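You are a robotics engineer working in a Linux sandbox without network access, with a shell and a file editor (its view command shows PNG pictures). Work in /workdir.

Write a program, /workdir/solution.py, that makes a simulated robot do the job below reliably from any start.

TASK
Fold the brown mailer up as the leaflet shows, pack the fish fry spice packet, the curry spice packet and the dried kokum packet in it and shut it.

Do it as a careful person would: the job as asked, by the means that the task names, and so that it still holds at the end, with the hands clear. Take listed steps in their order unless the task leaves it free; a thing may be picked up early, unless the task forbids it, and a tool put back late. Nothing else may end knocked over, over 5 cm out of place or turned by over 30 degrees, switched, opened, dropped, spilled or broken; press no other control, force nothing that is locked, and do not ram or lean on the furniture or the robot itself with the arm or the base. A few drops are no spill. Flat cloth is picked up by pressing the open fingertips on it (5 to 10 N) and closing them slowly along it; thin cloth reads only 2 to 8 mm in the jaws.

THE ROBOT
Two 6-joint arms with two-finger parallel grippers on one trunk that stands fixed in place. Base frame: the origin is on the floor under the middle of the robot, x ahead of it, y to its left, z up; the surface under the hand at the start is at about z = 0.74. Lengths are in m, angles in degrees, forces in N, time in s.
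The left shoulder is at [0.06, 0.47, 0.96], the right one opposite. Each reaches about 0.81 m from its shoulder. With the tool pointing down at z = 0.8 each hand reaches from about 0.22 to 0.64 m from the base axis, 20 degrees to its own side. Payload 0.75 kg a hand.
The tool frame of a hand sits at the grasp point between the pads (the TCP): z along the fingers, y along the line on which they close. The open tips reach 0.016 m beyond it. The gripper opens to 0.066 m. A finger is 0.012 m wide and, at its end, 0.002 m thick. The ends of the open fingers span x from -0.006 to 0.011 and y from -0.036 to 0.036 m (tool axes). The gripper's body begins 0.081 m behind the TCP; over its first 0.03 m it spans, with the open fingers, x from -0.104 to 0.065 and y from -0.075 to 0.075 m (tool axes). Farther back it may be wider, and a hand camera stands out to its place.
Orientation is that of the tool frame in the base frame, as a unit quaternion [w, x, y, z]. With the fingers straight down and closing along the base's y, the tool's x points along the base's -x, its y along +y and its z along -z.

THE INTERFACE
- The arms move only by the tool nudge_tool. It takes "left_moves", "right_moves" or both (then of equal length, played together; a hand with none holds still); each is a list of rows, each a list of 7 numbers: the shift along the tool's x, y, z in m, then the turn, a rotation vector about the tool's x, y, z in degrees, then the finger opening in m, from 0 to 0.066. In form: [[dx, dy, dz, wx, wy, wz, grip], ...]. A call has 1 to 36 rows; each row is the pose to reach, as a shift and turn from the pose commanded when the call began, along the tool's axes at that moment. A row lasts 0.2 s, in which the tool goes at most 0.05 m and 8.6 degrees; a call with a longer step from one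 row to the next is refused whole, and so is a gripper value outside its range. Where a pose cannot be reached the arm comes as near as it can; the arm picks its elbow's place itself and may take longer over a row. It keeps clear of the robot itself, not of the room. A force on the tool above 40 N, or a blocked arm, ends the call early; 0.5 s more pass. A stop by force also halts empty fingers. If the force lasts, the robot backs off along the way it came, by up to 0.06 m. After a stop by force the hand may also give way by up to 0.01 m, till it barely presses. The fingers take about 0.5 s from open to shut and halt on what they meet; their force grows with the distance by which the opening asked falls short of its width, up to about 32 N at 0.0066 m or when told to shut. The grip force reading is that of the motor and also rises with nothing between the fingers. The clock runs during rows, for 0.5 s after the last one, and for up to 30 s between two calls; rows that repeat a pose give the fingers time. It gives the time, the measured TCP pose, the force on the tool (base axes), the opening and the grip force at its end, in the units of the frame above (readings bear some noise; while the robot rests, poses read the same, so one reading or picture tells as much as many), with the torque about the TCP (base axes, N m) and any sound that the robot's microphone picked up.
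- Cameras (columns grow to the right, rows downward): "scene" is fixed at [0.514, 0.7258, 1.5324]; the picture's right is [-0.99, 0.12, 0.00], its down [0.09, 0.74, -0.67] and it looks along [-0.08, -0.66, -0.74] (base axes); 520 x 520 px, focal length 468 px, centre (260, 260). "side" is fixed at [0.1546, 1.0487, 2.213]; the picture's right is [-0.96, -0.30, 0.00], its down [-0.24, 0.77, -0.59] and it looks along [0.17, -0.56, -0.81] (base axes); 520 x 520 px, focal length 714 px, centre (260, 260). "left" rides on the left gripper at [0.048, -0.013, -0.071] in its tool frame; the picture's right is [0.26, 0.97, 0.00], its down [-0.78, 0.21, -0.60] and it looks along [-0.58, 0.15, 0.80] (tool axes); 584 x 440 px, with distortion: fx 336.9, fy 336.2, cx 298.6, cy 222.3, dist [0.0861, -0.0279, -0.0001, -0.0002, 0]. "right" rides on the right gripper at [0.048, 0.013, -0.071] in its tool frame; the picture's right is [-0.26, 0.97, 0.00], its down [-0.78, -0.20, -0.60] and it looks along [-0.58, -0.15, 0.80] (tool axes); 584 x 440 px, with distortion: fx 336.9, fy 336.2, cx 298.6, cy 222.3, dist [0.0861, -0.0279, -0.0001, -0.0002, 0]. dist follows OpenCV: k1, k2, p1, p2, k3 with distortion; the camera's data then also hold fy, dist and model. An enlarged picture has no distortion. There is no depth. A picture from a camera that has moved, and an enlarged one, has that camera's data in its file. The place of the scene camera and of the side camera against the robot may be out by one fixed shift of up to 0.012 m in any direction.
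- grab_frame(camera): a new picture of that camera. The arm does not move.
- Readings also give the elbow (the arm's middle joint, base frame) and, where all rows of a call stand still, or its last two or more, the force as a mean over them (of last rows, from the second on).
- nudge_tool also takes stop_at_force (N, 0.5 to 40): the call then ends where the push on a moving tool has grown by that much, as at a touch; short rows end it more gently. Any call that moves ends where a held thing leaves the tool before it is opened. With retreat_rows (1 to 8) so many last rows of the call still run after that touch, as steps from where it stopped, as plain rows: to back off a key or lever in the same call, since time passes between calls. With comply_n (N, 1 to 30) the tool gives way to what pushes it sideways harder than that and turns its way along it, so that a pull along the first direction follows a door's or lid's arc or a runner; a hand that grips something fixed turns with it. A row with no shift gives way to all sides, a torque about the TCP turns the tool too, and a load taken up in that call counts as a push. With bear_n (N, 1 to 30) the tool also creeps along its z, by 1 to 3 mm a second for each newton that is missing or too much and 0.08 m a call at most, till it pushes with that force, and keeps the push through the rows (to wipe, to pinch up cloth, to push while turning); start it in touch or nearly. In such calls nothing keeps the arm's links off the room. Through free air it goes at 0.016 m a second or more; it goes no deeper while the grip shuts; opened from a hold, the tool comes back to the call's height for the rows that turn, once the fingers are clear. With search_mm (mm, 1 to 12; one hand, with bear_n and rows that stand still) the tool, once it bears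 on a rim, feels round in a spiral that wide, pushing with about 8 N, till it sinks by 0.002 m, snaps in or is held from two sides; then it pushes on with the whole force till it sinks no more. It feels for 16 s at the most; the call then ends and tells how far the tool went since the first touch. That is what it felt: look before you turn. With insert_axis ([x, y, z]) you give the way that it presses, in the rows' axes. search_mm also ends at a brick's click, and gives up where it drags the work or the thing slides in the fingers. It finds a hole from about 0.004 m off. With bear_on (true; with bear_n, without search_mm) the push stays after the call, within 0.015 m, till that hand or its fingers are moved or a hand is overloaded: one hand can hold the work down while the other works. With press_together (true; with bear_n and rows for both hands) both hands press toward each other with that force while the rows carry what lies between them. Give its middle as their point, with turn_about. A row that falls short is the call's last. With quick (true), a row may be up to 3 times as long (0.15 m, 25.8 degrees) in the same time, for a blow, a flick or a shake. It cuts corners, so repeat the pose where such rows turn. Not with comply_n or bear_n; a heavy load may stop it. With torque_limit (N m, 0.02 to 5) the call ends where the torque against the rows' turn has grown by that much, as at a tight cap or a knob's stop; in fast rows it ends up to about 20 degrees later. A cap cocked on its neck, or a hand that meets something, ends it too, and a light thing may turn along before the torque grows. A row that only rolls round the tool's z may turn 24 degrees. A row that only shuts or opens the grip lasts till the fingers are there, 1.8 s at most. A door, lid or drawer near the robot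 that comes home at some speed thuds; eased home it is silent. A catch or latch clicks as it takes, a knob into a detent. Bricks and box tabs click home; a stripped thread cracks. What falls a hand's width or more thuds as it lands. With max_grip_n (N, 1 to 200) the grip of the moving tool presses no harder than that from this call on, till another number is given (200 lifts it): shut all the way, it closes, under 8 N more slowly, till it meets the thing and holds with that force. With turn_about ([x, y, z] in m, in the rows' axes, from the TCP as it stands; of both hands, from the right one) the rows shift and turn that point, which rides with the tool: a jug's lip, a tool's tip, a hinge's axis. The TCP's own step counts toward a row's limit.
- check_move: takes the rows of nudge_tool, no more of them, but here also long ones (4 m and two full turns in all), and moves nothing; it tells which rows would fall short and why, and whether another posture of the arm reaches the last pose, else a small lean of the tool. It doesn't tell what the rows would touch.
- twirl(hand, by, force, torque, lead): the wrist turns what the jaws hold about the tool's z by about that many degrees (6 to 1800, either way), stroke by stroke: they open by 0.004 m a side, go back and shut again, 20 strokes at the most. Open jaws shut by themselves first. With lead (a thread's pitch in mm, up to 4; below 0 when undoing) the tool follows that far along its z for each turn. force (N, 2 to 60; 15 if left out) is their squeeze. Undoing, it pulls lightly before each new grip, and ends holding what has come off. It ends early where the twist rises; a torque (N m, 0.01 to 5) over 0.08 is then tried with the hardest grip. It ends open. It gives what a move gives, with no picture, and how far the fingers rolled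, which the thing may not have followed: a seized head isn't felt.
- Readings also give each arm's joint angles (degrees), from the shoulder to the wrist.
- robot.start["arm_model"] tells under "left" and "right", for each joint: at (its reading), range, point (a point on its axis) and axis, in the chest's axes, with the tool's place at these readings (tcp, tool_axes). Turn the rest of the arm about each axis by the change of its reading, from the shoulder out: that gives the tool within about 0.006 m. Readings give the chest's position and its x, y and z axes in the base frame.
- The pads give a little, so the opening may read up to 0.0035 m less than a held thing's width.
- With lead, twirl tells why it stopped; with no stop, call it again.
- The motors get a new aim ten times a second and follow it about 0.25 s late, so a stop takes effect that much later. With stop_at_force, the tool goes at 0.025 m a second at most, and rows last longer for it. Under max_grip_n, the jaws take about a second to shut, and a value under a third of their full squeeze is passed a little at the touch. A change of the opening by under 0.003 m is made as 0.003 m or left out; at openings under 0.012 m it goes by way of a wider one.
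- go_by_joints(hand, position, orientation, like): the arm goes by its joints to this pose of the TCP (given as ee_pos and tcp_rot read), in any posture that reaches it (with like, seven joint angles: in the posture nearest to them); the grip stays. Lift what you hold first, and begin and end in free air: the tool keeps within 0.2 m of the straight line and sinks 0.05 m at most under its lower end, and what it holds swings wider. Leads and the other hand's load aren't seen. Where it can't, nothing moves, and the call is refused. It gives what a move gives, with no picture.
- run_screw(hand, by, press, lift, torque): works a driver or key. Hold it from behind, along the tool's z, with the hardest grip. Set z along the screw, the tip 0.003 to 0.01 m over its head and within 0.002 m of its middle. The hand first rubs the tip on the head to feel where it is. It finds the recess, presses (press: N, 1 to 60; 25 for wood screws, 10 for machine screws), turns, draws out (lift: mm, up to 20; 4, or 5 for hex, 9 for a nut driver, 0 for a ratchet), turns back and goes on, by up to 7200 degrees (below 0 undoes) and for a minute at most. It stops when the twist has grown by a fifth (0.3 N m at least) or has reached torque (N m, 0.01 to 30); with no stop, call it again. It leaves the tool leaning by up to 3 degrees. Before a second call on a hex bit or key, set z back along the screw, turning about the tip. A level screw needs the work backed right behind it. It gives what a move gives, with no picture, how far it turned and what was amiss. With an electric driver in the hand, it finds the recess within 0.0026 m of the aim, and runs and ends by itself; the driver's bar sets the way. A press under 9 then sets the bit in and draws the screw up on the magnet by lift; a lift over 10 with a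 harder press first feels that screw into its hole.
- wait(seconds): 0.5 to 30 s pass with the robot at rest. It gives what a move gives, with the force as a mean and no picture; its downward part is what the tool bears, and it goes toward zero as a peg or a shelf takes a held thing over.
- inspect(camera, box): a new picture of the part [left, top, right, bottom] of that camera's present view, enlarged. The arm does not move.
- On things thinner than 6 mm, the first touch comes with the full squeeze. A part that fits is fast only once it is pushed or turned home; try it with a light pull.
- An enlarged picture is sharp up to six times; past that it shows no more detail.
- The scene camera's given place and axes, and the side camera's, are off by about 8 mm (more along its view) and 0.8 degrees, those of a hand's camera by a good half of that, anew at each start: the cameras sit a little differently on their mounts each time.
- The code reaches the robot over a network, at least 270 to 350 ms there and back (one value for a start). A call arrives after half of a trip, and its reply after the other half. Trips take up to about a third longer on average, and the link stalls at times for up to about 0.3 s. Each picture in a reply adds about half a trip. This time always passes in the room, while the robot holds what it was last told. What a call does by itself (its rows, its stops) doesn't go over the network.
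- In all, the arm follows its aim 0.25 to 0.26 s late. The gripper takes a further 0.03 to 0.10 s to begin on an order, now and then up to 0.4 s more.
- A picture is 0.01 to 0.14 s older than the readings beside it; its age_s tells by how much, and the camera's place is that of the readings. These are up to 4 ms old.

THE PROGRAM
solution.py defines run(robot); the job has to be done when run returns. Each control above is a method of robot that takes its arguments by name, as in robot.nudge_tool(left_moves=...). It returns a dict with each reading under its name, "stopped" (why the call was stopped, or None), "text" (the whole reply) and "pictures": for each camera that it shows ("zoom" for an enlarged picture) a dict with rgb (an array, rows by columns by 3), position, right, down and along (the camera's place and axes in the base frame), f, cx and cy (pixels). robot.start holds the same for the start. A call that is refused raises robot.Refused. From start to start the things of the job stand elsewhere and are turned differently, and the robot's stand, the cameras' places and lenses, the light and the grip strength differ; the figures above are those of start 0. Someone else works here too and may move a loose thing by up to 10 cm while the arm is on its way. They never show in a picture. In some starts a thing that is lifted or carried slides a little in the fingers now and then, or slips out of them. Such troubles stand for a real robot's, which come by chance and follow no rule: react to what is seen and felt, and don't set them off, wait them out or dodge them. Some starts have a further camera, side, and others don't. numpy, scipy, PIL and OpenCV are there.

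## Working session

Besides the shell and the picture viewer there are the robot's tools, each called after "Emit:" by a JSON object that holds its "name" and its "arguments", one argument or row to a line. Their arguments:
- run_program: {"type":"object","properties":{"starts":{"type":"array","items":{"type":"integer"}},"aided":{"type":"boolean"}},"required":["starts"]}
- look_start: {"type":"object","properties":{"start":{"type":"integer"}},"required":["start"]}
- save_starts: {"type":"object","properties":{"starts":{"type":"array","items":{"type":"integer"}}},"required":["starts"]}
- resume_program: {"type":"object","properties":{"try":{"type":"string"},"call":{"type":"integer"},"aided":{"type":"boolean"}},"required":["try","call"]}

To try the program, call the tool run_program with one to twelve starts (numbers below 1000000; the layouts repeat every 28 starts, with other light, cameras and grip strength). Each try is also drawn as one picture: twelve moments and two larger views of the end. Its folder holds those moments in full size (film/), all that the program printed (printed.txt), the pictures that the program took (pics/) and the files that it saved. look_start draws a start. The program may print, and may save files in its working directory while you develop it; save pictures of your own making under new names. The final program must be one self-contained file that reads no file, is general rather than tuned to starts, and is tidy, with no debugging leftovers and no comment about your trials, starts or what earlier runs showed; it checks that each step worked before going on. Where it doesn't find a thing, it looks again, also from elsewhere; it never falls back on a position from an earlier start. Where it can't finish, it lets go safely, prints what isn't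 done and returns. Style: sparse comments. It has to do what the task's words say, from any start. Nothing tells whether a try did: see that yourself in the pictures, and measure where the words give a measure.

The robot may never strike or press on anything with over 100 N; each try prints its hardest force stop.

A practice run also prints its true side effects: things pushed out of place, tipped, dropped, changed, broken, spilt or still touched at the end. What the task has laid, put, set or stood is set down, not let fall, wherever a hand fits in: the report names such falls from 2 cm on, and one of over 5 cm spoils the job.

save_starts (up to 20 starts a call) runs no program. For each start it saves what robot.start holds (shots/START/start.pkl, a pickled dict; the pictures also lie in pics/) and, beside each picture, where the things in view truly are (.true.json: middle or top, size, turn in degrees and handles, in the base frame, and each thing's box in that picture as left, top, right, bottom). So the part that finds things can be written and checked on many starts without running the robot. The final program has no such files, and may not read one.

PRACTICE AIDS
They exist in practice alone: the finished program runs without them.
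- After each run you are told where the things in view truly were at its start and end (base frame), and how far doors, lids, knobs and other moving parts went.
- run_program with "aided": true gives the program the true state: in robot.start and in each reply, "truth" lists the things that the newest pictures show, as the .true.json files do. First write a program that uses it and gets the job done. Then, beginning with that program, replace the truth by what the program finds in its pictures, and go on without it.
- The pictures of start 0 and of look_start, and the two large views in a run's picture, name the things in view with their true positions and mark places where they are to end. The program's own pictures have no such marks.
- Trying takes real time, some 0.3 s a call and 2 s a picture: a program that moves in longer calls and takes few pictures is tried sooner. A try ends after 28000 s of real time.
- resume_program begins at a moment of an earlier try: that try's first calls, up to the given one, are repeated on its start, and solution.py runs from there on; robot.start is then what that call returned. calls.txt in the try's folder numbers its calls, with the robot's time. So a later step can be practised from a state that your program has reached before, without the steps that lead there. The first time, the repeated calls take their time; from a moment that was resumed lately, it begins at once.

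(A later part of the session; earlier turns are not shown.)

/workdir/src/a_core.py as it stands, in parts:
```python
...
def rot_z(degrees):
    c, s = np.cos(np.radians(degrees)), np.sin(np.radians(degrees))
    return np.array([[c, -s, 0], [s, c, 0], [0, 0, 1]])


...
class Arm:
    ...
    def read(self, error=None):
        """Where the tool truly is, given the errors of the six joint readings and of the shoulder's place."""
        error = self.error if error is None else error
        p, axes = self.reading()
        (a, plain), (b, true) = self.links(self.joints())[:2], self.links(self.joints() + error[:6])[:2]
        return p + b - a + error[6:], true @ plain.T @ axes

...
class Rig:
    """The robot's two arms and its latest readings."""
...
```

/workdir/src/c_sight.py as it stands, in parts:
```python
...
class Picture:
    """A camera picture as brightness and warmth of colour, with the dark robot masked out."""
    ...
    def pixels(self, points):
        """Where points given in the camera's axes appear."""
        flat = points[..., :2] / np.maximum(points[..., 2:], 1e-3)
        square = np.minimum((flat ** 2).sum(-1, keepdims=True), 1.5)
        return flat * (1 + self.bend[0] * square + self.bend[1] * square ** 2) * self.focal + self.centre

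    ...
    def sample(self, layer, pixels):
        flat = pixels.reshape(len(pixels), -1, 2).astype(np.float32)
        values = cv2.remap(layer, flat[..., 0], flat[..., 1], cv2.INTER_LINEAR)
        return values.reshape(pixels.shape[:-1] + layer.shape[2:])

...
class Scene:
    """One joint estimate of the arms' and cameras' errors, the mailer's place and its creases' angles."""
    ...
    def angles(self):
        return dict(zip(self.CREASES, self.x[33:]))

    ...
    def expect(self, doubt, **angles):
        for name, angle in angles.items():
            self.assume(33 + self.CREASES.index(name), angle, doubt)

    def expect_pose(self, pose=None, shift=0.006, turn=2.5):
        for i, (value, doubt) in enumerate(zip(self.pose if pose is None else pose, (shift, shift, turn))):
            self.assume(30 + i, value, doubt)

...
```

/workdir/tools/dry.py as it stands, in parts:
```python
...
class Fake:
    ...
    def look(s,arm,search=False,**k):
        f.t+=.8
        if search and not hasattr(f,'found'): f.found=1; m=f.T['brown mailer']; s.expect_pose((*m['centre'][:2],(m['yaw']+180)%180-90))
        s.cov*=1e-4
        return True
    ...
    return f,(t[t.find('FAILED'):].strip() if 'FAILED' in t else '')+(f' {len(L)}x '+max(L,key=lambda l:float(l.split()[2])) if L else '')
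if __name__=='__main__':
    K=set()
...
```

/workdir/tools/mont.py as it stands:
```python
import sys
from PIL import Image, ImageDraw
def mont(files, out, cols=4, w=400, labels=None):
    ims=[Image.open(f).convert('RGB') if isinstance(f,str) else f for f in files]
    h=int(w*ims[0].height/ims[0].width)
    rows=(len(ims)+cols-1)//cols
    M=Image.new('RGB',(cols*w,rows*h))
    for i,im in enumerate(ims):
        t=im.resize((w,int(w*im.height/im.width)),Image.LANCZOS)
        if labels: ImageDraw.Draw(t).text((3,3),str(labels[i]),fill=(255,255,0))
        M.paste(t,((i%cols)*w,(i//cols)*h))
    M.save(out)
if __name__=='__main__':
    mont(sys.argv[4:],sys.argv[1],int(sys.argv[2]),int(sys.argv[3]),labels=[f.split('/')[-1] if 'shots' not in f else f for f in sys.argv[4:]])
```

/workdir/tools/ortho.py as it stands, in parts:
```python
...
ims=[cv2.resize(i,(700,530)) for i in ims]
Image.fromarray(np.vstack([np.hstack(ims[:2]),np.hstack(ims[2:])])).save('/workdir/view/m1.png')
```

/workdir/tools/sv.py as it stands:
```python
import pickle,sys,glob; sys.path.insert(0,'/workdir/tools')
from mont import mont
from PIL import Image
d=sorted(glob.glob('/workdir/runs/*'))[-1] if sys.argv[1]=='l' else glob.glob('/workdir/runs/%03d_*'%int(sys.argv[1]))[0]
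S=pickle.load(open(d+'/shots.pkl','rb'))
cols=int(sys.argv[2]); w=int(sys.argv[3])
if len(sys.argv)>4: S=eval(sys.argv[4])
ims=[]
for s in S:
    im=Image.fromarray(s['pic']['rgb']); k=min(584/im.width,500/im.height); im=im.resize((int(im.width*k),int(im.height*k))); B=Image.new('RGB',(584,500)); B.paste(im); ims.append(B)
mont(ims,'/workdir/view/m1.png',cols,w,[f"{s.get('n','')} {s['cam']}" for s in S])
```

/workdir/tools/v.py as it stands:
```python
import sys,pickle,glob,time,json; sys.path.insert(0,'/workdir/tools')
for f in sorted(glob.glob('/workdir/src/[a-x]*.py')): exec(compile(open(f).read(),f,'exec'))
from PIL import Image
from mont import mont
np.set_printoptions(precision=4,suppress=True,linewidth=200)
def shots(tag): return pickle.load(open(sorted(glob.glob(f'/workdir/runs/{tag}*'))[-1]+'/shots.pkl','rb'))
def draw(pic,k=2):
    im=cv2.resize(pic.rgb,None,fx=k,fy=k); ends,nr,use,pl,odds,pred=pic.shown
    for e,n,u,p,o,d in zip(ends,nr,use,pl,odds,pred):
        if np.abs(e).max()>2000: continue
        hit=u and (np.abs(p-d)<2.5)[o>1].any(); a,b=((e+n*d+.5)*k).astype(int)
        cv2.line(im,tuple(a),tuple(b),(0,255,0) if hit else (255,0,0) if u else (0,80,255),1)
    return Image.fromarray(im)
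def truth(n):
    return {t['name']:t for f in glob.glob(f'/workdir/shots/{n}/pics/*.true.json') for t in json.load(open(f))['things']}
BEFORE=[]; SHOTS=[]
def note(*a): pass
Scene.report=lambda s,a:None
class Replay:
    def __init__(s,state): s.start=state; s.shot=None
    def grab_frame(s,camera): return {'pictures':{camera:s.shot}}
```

Emit:
{"name": "run_program", "arguments": {
  "starts": [23,12],
  "aided": true
}}

```text
start 23: the program ran to its end; ended at 103 s after 62 calls; force stops 0; side effects: none; picture: runs/022_start23/film.png
truly, at the start (base frame, m): brown mailer middle [0.397, 0.313, 0.741], turned -111.0 degrees; fish fry spice packet middle [0.327, -0.259, 0.752], turned 6.0 degrees; brown mailer inside top [0.4, 0.312, 0.743], turned -111.0 degrees; curry spice packet middle [0.322, -0.164, 0.752], turned -1.0 degrees; dried kokum packet middle [0.317, -0.069, 0.752], turned 5.0 degrees; narrow parcel tray middle [0.322, -0.164, 0.745], turned 3.0 degrees; brown mailer right front ear middle [0.272, 0.23, 0.741], turned to -0.0 degrees (shut 90.0, open 0.0); brown mailer right outer wall middle [0.347, 0.183, 0.741], turned to -0.0 degrees (shut 90.0, open 0.0); brown mailer right inner wall middle [0.319, 0.109, 0.741], turned to 0.0 degrees (shut 90.0, open 0.0); brown mailer front wall middle [0.315, 0.345, 0.741], turned to -0.0 degrees (shut 90.0, open 0.0); brown mailer right wall top middle [0.332, 0.145, 0.741], turned to 0.0 degrees (shut 90.0, open 0.0); brown mailer right back ear middle [0.434, 0.168, 0.741], turned to 0.0 degrees (shut 90.0, open 0.0); brown mailer back wall middle [0.479, 0.282, 0.741], turned to -0.0 degrees (shut 90.0, open 0.0); brown mailer left front ear middle [0.359, 0.459,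 0.741], turned to -0.0 degrees (shut 90.0, open 0.0); brown mailer right lid wing middle [0.516, 0.141, 0.741], turned to 0.0 degrees (shut 90.0, open 0.0); brown mailer left outer wall middle [0.446, 0.444, 0.741], turned to -0.0 degrees (shut 90.0, open 0.0)
truly, at the end (base frame, m): brown mailer middle [0.363, 0.255, 0.741], turned -95.0 degrees; fish fry spice packet middle [0.327, -0.259, 0.752], turned 6.0 degrees; brown mailer inside top [0.367, 0.255, 0.743], turned -95.0 degrees; curry spice packet middle [0.322, -0.164, 0.752], turned -1.0 degrees; dried kokum packet middle [0.317, -0.069, 0.752], turned 5.0 degrees; brown mailer right inner wall middle [0.342, 0.037, 0.742], turned to 0.1 degrees (shut 90.0, open 0.0); brown mailer right wall top middle [0.346, 0.076, 0.742], turned to -0.1 degrees (shut 90.0, open 0.0); brown mailer right outer wall middle [0.349, 0.116, 0.742], turned to 0.0 degrees (shut 90.0, open 0.0); brown mailer right back ear middle [0.416, 0.127, 0.774], turned to -10.3 degrees (shut 90.0, open 0.0); brown mailer right lid wing middle [0.459, 0.127, 0.844], turned to -5.1 degrees (shut 90.0, open 0.0); brown mailer right front ear middle [0.265, 0.141, 0.742], turned to 1.3 degrees (shut 90.0, open 0.0); brown mailer left front ear middle [0.288, 0.386, 0.742], turned to 0.0 degrees (shut 90.0, open 0.0); brown mailer left lid wing middle [0.481, 0.363, 0.845], turned to -4.5 degrees (shut 90.0, open 0.0); brown mailer left outer wall middle [0.376, 0.395, 0.742], turned to 0.0 degrees (shut 90.0, open 0.0); brown mailer left wall top middle [0.38, 0.434, 0.742], turned to -0.1 degrees (shut 90.0, open 0.0); brown mailer left back ear middle [0.439, 0.371, 0.774], turned to -10.3 degrees (shut 90.0, open 0.0)
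truly, parts that move: brown mailer right front ear turns from 90 (shut) to 0 (open) degrees: -0 at the start, -0 to 2 on the way, 1.3 at the end; brown mailer right outer wall turns from 90 (shut) to 0 (open) degrees: -0 at the start, -0 to 2.7 on the way, 0 at the end; brown mailer right inner wall turns from 90 (shut) to 0 (open) degrees: 0 at the start, 0 to 0.1 on the way, 0.1 at the end; brown mailer front wall turns from 90 (shut) to 0 (open) degrees: -0 at the start, -0 to 0.1 on the way, 0.1 at the end; brown mailer right wall top turns from 90 (shut) to 0 (open) degrees: 0 at the start, -0.1 to 0 on the way, -0.1 at the end; brown mailer right back ear turns from 90 (shut) to 0 (open) degrees: 0 at the start, -24.1 to 0.1 on the way, -10.3 at the end; brown mailer back wall turns from 90 (shut) to 0 (open) degrees: -0 at the start, -0 to 145.4 on the way, 78.1 at the end; brown mailer left front ear turns from 90 (shut) to 0 (open) degrees: -0 at the start, -0 to -0 on the way, 0 at the end

start 12: the program ran to its end; ended at 68 s after 40 calls; force stops 0; side effects: spice mailer is still touched; picture: runs/022_start12/film.png
truly, at the start (base frame, m): brown mailer middle [0.257, 0.034, 0.741], turned -101.0 degrees; fish fry spice packet middle [0.495, -0.31, 0.752], turned 81.0 degrees; brown mailer inside top [0.261, 0.033, 0.743], turned -101.0 degrees; curry spice packet middle [0.402, -0.29, 0.752], turned 74.0 degrees; dried kokum packet middle [0.309, -0.271, 0.752], turned 80.0 degrees; brown mailer back wall middle [0.344, 0.016, 0.741], turned to -0.0 degrees (shut 90.0, open 0.0); narrow parcel tray middle [0.402, -0.29, 0.745], turned 78.0 degrees; brown mailer front wall middle [0.171, 0.051, 0.741], turned to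 -0.0 degrees (shut 90.0, open 0.0); brown mailer right back ear middle [0.318, -0.104, 0.741], turned to 0.0 degrees (shut 90.0, open 0.0); brown mailer right outer wall middle [0.23, -0.104, 0.741], turned to -0.0 degrees (shut 90.0, open 0.0); brown mailer left back ear middle [0.366, 0.137, 0.741], turned to 0.0 degrees (shut 90.0, open 0.0); brown mailer lid middle [0.428, -0.001, 0.741], turned to -0.0 degrees (shut 90.0, open 0.0); brown mailer left outer wall middle [0.285, 0.171, 0.741], turned to -0.0 degrees (shut 90.0, open 0.0); brown mailer right front ear middle [0.148, -0.07, 0.741], turned to -0.0 degrees (shut 90.0, open 0.0); brown mailer right wall top middle [0.222, -0.143, 0.741], turned to 0.0 degrees (shut 90.0, open 0.0); brown mailer left front ear middle [0.197, 0.171, 0.741], turned to -0.0 degrees (shut 90.0, open 0.0)
truly, at the end (base frame, m): brown mailer middle [0.296, 0.243, 0.741], turned -91.0 degrees; fish fry spice packet middle [0.496, -0.31, 0.752], turned 81.0 degrees; brown mailer inside top [0.3, 0.243, 0.743], turned -91.0 degrees; curry spice packet middle [0.403, -0.29, 0.752], turned 74.0 degrees; dried kokum packet middle [0.31, -0.269, 0.752], turned 80.0 degrees; brown mailer right outer wall middle [0.294, 0.103, 0.742], turned to 0.1 degrees (shut 90.0, open 0.0); brown mailer right front ear middle [0.208, 0.122, 0.742], turned to 1.3 degrees (shut 90.0, open 0.0); brown mailer left lid wing middle [0.47, 0.36, 0.745], turned to 7.4 degrees (shut 90.0, open 0.0); brown mailer front wall middle [0.208, 0.244, 0.742], turned to 0.0 degrees (shut 90.0, open 0.0); brown mailer right wall top middle [0.294, 0.063, 0.742], turned to -0.1 degrees (shut 90.0, open 0.0); brown mailer right back ear middle [0.381, 0.12,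 0.742], turned to 0.0 degrees (shut 90.0, open 0.0); brown mailer back wall middle [0.384, 0.242, 0.742], turned to 0.0 degrees (shut 90.0, open 0.0); brown mailer left back ear middle [0.383, 0.365, 0.742], turned to 0.1 degrees (shut 90.0, open 0.0); brown mailer right inner wall middle [0.293, 0.025, 0.742], turned to 0.1 degrees (shut 90.0, open 0.0); brown mailer lid middle [0.47, 0.241, 0.742], turned to -0.0 degrees (shut 90.0, open 0.0); brown mailer tuck flap middle [0.553, 0.241, 0.742], turned to 0.1 degrees (shut 90.0, open 0.0)
truly, parts that move: brown mailer back wall turns from 90 (shut) to 0 (open) degrees: -0 at the start, -0 to -0 on the way, 0 at the end; brown mailer front wall turns from 90 (shut) to 0 (open) degrees: -0 at the start, -0 to -0 on the way, 0 at the end; brown mailer right back ear turns from 90 (shut) to 0 (open) degrees: 0 at the start, -0.1 to 0 on the way, 0 at the end; brown mailer right outer wall turns from 90 (shut) to 0 (open) degrees: -0 at the start, -0 to 0.5 on the way, 0.1 at the end; brown mailer left back ear turns from 90 (shut) to 0 (open) degrees: 0 at the start, 0 to 0.1 on the way, 0.1 at the end; brown mailer lid turns from 90 (shut) to 0 (open) degrees: -0 at the start, -0 to 0.3 on the way, -0 at the end; brown mailer left outer wall turns from 90 (shut) to 0 (open) degrees: -0 at the start, -0 to -0 on the way, -0 at the end; brown mailer right front ear turns from 90 (shut) to 0 (open) degrees: -0 at the start, -0 to 1.4 on the way, 1.3 at the end
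FAILED Trouble('a move was cut short')
```

```bash
cd /workdir; ./nt 022 2; tail -9 runs/022_start12/log.txt | sed 's/  */ /g' | cut -c1-400; python3 tools/sv.py 22 3 400 "[s for s in S if s['box']]" 2>&1 | tail -1; python3 - <<'E'
import pickle
S=pickle.load(open('/workdir/runs/022_start23/shots.pkl','rb')); print([(s['n'],s['cam']) for s in S])
E
```

```text
== 022_start12
0 0s >> find
fingers 46
3 look l 119 9 0 .4
5 look l 112 12 -2 -.5
7 look l 106 15 -2 -.5
fingers 27
10 look r 138 13 -1 -.6
12 look r 115 13 -1 -.6
12 18s >> square_up
19 look l 131 13 1 -.5
26 look l 127 13 2 -.7
26 47s >> lift_wing
30 look l 132 13 2 -.7
35 pried | 297 246 0 -1/0 lwing=7
FAILED Trouble('a move was cut short') [('lift_wing', 776), ('hold', 685), ('press', 675), ('go', 234), ('play', 230)]
== 022_start23
0 0s >> find
fingers 48
3 look l 188 2 -8 -3.0
5 look l 93 -3 -0 .4
7 look l 93 -2 -0 .4
fingers 49
10 look r 165 1 -0 .9
12 look r 176 2 0 .7
12 18s >> square_up
19 look l 97 2 0 .5
19 32s >> lift_wing
23 look l 102 2 0 .4
28 pried | 334 250 0 1/0 lwing=9
35 look l 42 2 1 -.1 lwing=9(9)
35 54s >> raise_back
38 pinched | 334 248 -1 0/0 lwing=43
39 (20, 0, 40) | 333 248 0 0/0 back=16 lid=4 lwing=41
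40 (40, -20, 32) | 331 249 1 1/1 back=27 lid=-4 lwing=34
41 (65, -40, 26) | 328 250 3 3/2 back=41 lid=-8 lwing=28 rfe=2 rout=3
42 (90, -55, 18) | 324 251 3 5/2 back=55 lid=-10 lwing=19 rfe=2 rout=3
43 (115, -62, 8) | 322 251 -1 6/0 back=74 lid=-12 lwing=10
44 (135, -66, -2) | 322 251 -1 6/0 back=92 lid=-18 lwing=-3
45 (150, -68, -12) | 322 251 -1 6/0 back=134 lid=-57 lwing=-22 rwing=-3
46 (160, -70, -20) | 322 251 -1 6/0 back=143 lbe=-14 lid=-60 lwing=-29 rbe=-14 rwing=-14
48 held | 322 251 -1 6/0 back=145 lbe=-24 lid=-61 lwing=-30 rbe=-24 rwing=-16
54 look l 70 6 1 1.4 back=82(78) lid=-34(-30) lbe=0(-10) lwing=2(-4)? rbe=0(-10) rwing=-0(-5)
55 88s >> move_out
62 look l 19 5 2 .8 back=81 lid=-33 lbe=0(-10) lwing=-10(-4)? rbe=0(-10) rwing=-0(-5)
62 102s >> end
34 59s l [493 379 759] [-2 9 0] F [-11 11 16] w65.9 | 296 245 0 0/0 
35 61s l [488 344 804] [ -5 -13 -3] F [ 0 0 -2] w65.9 | 297 246 0 -1/0 lwing=7
## 35 pried | 297 246 0 -1/0 lwing=7
36 62s l [493 389 828] [0 2 1] F [ 3 -1 -2] w65.9 | 297 246 0 -1/0 lwing=7
37 64s r [390 116 795] [0 2 5] F [ 1 2 -2] w0.0 | 296 243 0 -1/0 lwing=7
38 65s r [281 177 853] [-2 2 6] F [ 1 0 -3] w0.0 | 296 243 0 -1/0 lwing=7
39 67s r [288 177 772] [4 1 4] F [ 0 -5 3] w0.0 | 296 243 0 -1/0 lwing=7
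40 68s r [289 171 760] [ 5 -5 0] F [2 0 8] w0.0 | 296 243 -1 -1/0 lwing=7
## FAILED Trouble('a move was cut short') [('lift_wing', 776), ('hold', 685), ('press', 675), ('go', 234), ('play', 230)]
IndexError: list index out of range
[(3, 'left'), (5, 'left'), (7, 'left'), (10, 'right'), (12, 'right'), (19, 'left'), (23, 'left'), (35, 'left'), (47, 'side'), (54, 'left'), (55, 'side'), (62, 'left')]
```

```bash
cd /workdir && grep -E "^(2[4-8]|3[6-9]|4[0-6]) " runs/022_start23/log.txt | sed 's/  */ /g' | cut -c1-110; grep -E "^(3[1-5]) " runs/022_start12/log.txt | sed 's/  */ /g'; grep LEAN runs/022_start*/log.txt | head -5; python3 - <<'E'
import pickle
C=pickle.load(open('/workdir/runs/022_start12/log.pkl','rb')); print({k:v for k,v in C[-1].items() if k not in('truth',) and not k.startswith(('left','chest'))})
E
```

```text
24 39s l [516 392 831] [-2 3 1] F [-3 0 1] w65.6 | 334 251 0 1/0 
25 40s l [517 392 770] [-1 3 1] F [0 0 1] w65.6 | 334 251 0 1/0 
26 42s l [515 392 760] [-2 3 -1] F [-3 1 10] w65.6 | 334 250 0 1/0 
27 43s l [517 386 760] [-1 5 0] F [-7 9 10] w65.9 | 334 250 0 1/0 
28 45s l [512 349 805] [ -6 -15 -3] F [ 0 0 -3] w65.6 | 334 250 0 1/0 lwing=9
36 56s l [516 423 813] [1 2 0] F [-3 -1 1] w39.7 | 333 248 -1 1/0 lwing=9
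37 59s l [517 380 772] [1 5 0] F [ 4 2 -3] w39.7 | 334 248 -1 0/0 lwing=22
38 60s l [517 378 774] [1 3 2] F [1 1 0] w2.2 | 334 248 -1 0/0 lwing=43
39 62s l [500 380 810] [ 1 3 -2] F [ 4 1 -5] w1.9 | 333 248 0 0/0 back=16 lid=4 lwing=41
40 63s l [488 387 827] [ 1 6 -3] F [ 1 1 -3] w2.2 | 331 249 1 1/1 back=27 lid=-4 lwing=34
41 64s l [465 392 848] [ 5 9 -2] F [ 7 4 -7] w3.2 | 328 250 3 3/2 back=41 lid=-8 lwing=28 rfe=2 rout=3
42 65s l [436 399 862] [11 15 2] F [ 6 6 -3] w3.5 | 324 251 3 5/2 back=55 lid=-10 lwing=19 rfe=2 rout=3
43 67s l [402 401 868] [16 17 8] F [10 8 9] w3.2 | 322 251 -1 6/0 back=74 lid=-12 lwing=10
44 68s l [376 398 872] [19 14 20] F [ 7 10 26] w2.2 | 322 251 -1 6/0 back=92 lid=-18 lwing=-3
45 70s l [338 389 850] [0 8 9] F [-2 10 14] w3.2 | 322 251 -1 6/0 back=134 lid=-57 lwing=-22 rwing=-3
46 71s l [330 385 844] [ 1 6 12] F [-3 9 20] w3.5 | 322 251 -1 6/0 back=143 lbe=-14 lid=-60 lwing=-29 rbe=-14 
31 54s l [494 381 833] [-2 3 3] F [-3 0 0] w65.9 | 296 245 0 0/0 
32 56s l [493 381 770] [-3 2 2] F [0 0 1] w65.9 | 296 245 0 0/0 
33 57s l [490 381 759] [-5 3 -2] F [-4 0 9] w65.9 | 296 245 0 0/0 
34 59s l [493 379 759] [-2 9 0] F [-11 11 16] w65.9 | 296 245 0 0/0 
35 61s l [488 344 804] [ -5 -13 -3] F [ 0 0 -2] w65.9 | 297 246 0 -1/0 lwing=7
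{'stopped': None, 'clock': 67.8, 'right_ee_pos': [0.2899, 0.1629, 0.7558], 'right_tcp_rot': [0.304, -0.441, 0.833, 0.141], 'right_contact_force': [2.2, 0.0, 8.2], 'right_wrist_torque': [-0.04, 0.06, -0.06], 'right_width': 0.0, 'right_grasp_force': 25.6, 'right_joint angles': [73.9, 60.8, 0.0, 57.8, -29.9, 27.4, 40.7], 'right_elbow': [0.1401, -0.1899, 1.0541], 'right hand out of reach, approached as far as the arm can': "row 1 (row 1: the arm would meet the robot's body; short by 0.005 m and 1.0 degrees)", "right joints allow a turn about the tool's z of": [120.0, 0.0], 'call': ('nudge_tool', {'right_moves': [[0.024902847774780777, -0.0046391630126183594, 0.010125597182052724, 1.0739311831445497, 3.009902057789532, -0.24538166166685269, 0.0], [0.041902912069133616, -0.007296313476443162, 0.018052434545139218, 1.7078230388244642, 4.888556636569609, -0.30012236417175636, 0.0], [0.05899749667034279, -0.010089428157480915, 0.02548215113401019, 2.351973846462664, 6.755669039328888, -0.3611157500299688, 0.0]]})}
```

```bash
cd /workdir && cat > tools/ov.py <<'E'
# ov.py RUN i j ... : overlay of looks (index into before.pkl, negative from the end) refitted with the present code
exec(open('/workdir/tools/v.py').read())
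def relook(tag,i,edit=None):
    d=sorted(glob.glob(f'/workdir/runs/{tag}*'))[-1]; S=pickle.load(open(d+'/shots.pkl','rb')); B=pickle.load(open(d+'/before.pkl','rb'))[i]; s=S[B['shot']]
    rp=Replay(s['r']); rp.shot=s['pic']; rig=Rig(rp); sc=Scene(rig); sc.x,sc.cov=B['x'].copy(),B['cov'].copy(); sc.mounted={rig.left,rig.right}
    if edit: edit(sc)
    sc.look(getattr(rig,s['cam'])); return sc,s
if __name__=='__main__':
    ims=[]
    for i in sys.argv[2:]:
        sc,s=relook(sys.argv[1],int(i)); ims.append(draw(sc.picture)); print(s['n'],round(sc.score),sc.pose,{k:round(v) for k,v in sc.angles.items() if abs(v)>2})
    mont(ims,'/workdir/view/m1.png',min(2,len(ims)),760,sys.argv[2:])
E
python3 tools/ov.py 022_start23 -2 -1
```

```text
54 70 [0.3361 0.2448 2.3889] {'back': 82, 'lid': -34}
62 19 [ 0.3682  0.2571 -4.1968] {'back': 81, 'lid': -33, 'lwing': -10}
```

View /workdir/view/m1.png

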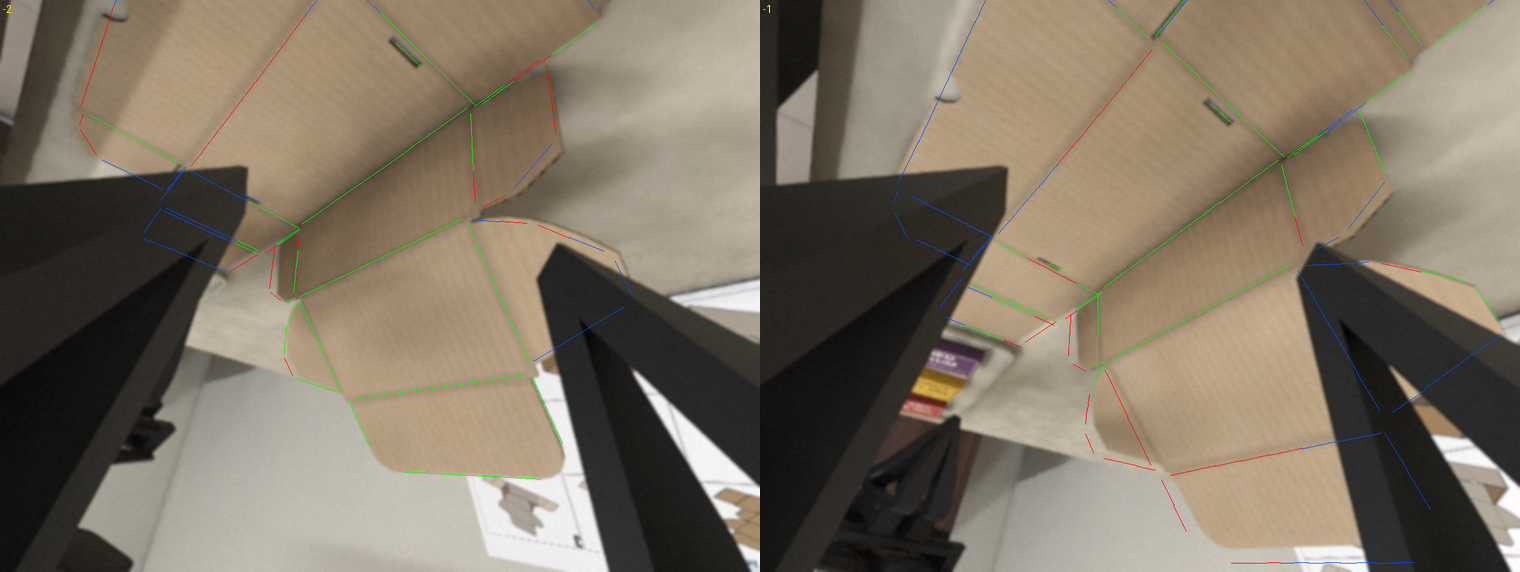

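```bash
cd /workdir && python3 - <<'E'
exec(open('/workdir/tools/v.py').read())
C=pickle.load(open('/workdir/runs/022_start23/log.pkl','rb'))
for n in (30,46,48,53,62):
    T={t['name']:t for t in C[n-1].get('truth') or []}
    if n==53: print([T[k] for k in T if k.endswith(('back wall','mailer'))])
    m=T.get('brown mailer')
    if not m: continue
    R=rot_z(m['yaw']+90); c=np.array(m['centre'])
    print(n,*[f"{k[13:]} {t['now']:.1f} {(R.T@(np.array(t['centre'])-c)*1e3).round(1)};" for k,t in T.items() if k.endswith(('back wall','lid','tuck flap','left back ear','left lid wing'))])
E
```

```text
30 left lid wing 9.0 [174.1 117.    4. ]; left back ear 0.1 [ 87.2 122.5   0. ]; back wall -0.0 [88.  -0.5  0. ]; lid 0.3 [174.  -1.   0.]; tuck flap 0.1 [257.   -1.5   0. ];
46 left lid wing -29.2 [ 12.1 115.4  92. ]; left back ear -13.8 [ 27.9 121.8  26. ]; back wall 142.8 [22.1 -0.3 23. ]; lid -59.5 [-1.   0.1 94. ];
48 left lid wing -30.1 [ 10.  114.6  89. ]; left back ear -24.1 [ 28.8 120.7  28. ]; back wall 145.4 [22.1 -0.3 21. ]; lid -61.3 [-3.1 -0.7 92. ];
[{'name': 'brown mailer', 'centre': [0.33, 0.244, 0.741], 'size': [0.206, 0.103, 0.003], 'yaw': -89.0, 'tilt': 0, 'foot_top_z': [0.74, 0.743]}, {'name': 'brown mailer back wall', 'centre': [0.389, 0.245, 0.777], 'moves': 'turns', 'axis': [0.02, -1.0, 0.0], 'pivot': [0.381, 0.245, 0.741], 'now': 78.1, 'shut_open': [90.0, 0.0]}]
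53 back wall 78.1 [59. -0. 36.]; lid -29.7 [100.    0.3 109. ]; left lid wing -4.5 [100.1 119.3 107. ]; left back ear -10.3 [ 62.2 122.9  34. ];
62 left lid wing -4.5 [108.1 117.9 104. ]; left back ear -10.3 [ 65.6 122.2  33. ];
```

```bash
cd /workdir && cat > /tmp/t.py <<'E'
__name__='x'; exec(open('/workdir/tools/ov.py').read())
ims=[]
for i in (-2,-1):
  for J in (1,4):
    Scene.JITTER=[0.0006*J]*3+[0.002*J]*3
    def ed(sc):
        sc.expect(8,back=80,lid=-30,lbe=-5,rbe=-5,lwing=0,rwing=0); sc.expect(2,tuck=0); sc.expect_pose(None,.008,3)
    sc,s=relook('022_start23',i,ed); m=s['T'].get('brown mailer'); print(J,round(sc.score),(sc.pose-[*m['centre'][:2],m['yaw']+90])*[1e3,1e3,1],{k:round(v) for k,v in sc.angles.items() if abs(v)>2})
    if J==4: ims.append(draw(sc.picture))
mont(ims,'/workdir/view/m1.png',2,760,['a','b'])
E
python3 /tmp/t.py
```

```text
1 93 [5.8852 0.6449 1.4606] {'back': 82, 'lid': -33, 'tuck': -2, 'lbe': -9, 'lwing': -14, 'rbe': -8, 'rwing': -4}
4 92 [5.372  0.731  1.5527] {'back': 82, 'lid': -34, 'tuck': -2, 'lbe': -9, 'lwing': -14, 'rbe': -8, 'rwing': -4}
1 74 [4.7597 0.9278 0.7317] {'back': 78, 'lid': -35, 'lbe': -12, 'lwing': -13, 'rbe': -10, 'rwing': -5}
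4 76 [4.2537 0.5879 0.4792] {'back': 77, 'lid': -33, 'lbe': -14, 'rbe': -11, 'rwing': -4}
```

View /workdir/view/m1.png

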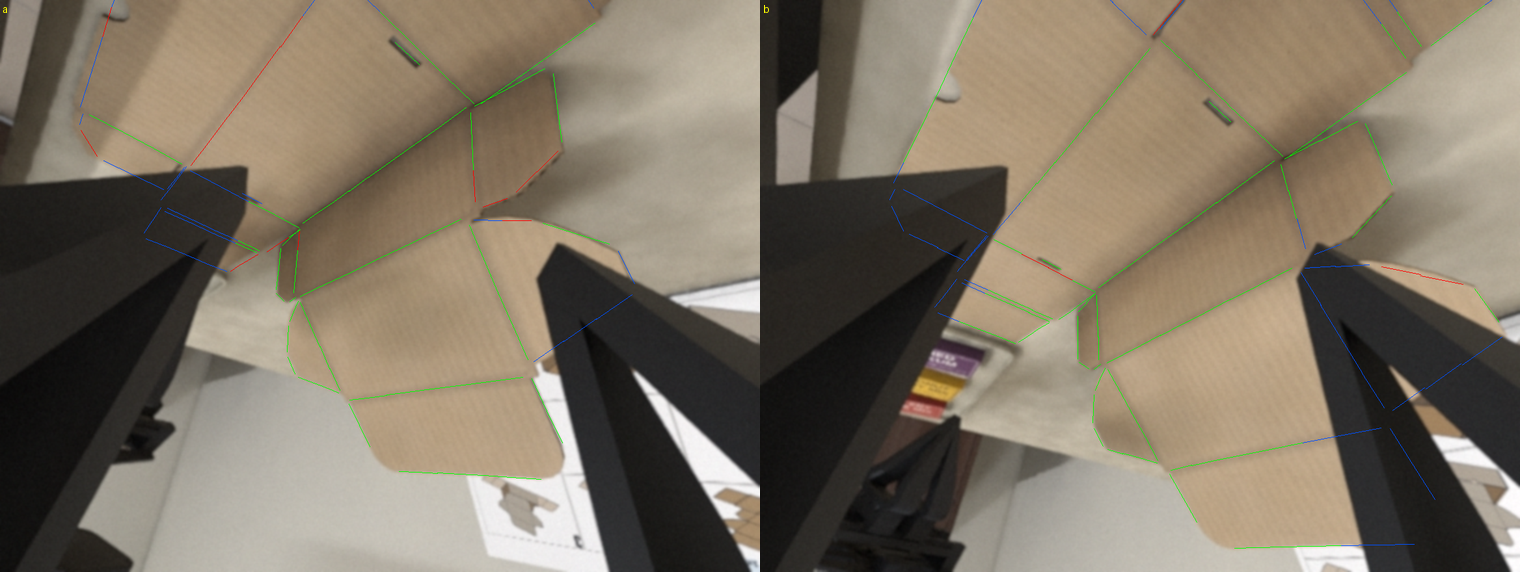

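```bash
cd /workdir && cat > /tmp/t.py <<'E'
exec(open('/workdir/tools/v.py').read())
R=[]
for n in range(28):
    st=pickle.load(open(f'/workdir/shots/{n}/start.pkl','rb')); P=Picture(st['pictures']['scene'])
    g=np.stack(np.meshgrid(np.arange(.8,.1,-.003),np.arange(.6,-.15,-.003),[.74],indexing='ij'),-1)[:,:,0]
    im=P.sample(P.rgb,P.pixels((g-P.place)@P.axes)).copy()
    for x in(.6,.65,.7): im[int((.8-x)/.003),::3]=(255,0,0)
    for y in(.25,0): im[::3,int((.6-y)/.003)]=(0,0,255)
    R.append((truth(n)['brown mailer']['centre'][0],n,Image.fromarray(im)))
R.sort(key=lambda r:r[0])
mont([r[2] for r in R[:12]],'/workdir/view/m1.png',6,250,[f'{r[1]} {r[0]:.2f}' for r in R[:12]])
E
python3 /tmp/t.py
```

```text
(no output)
```

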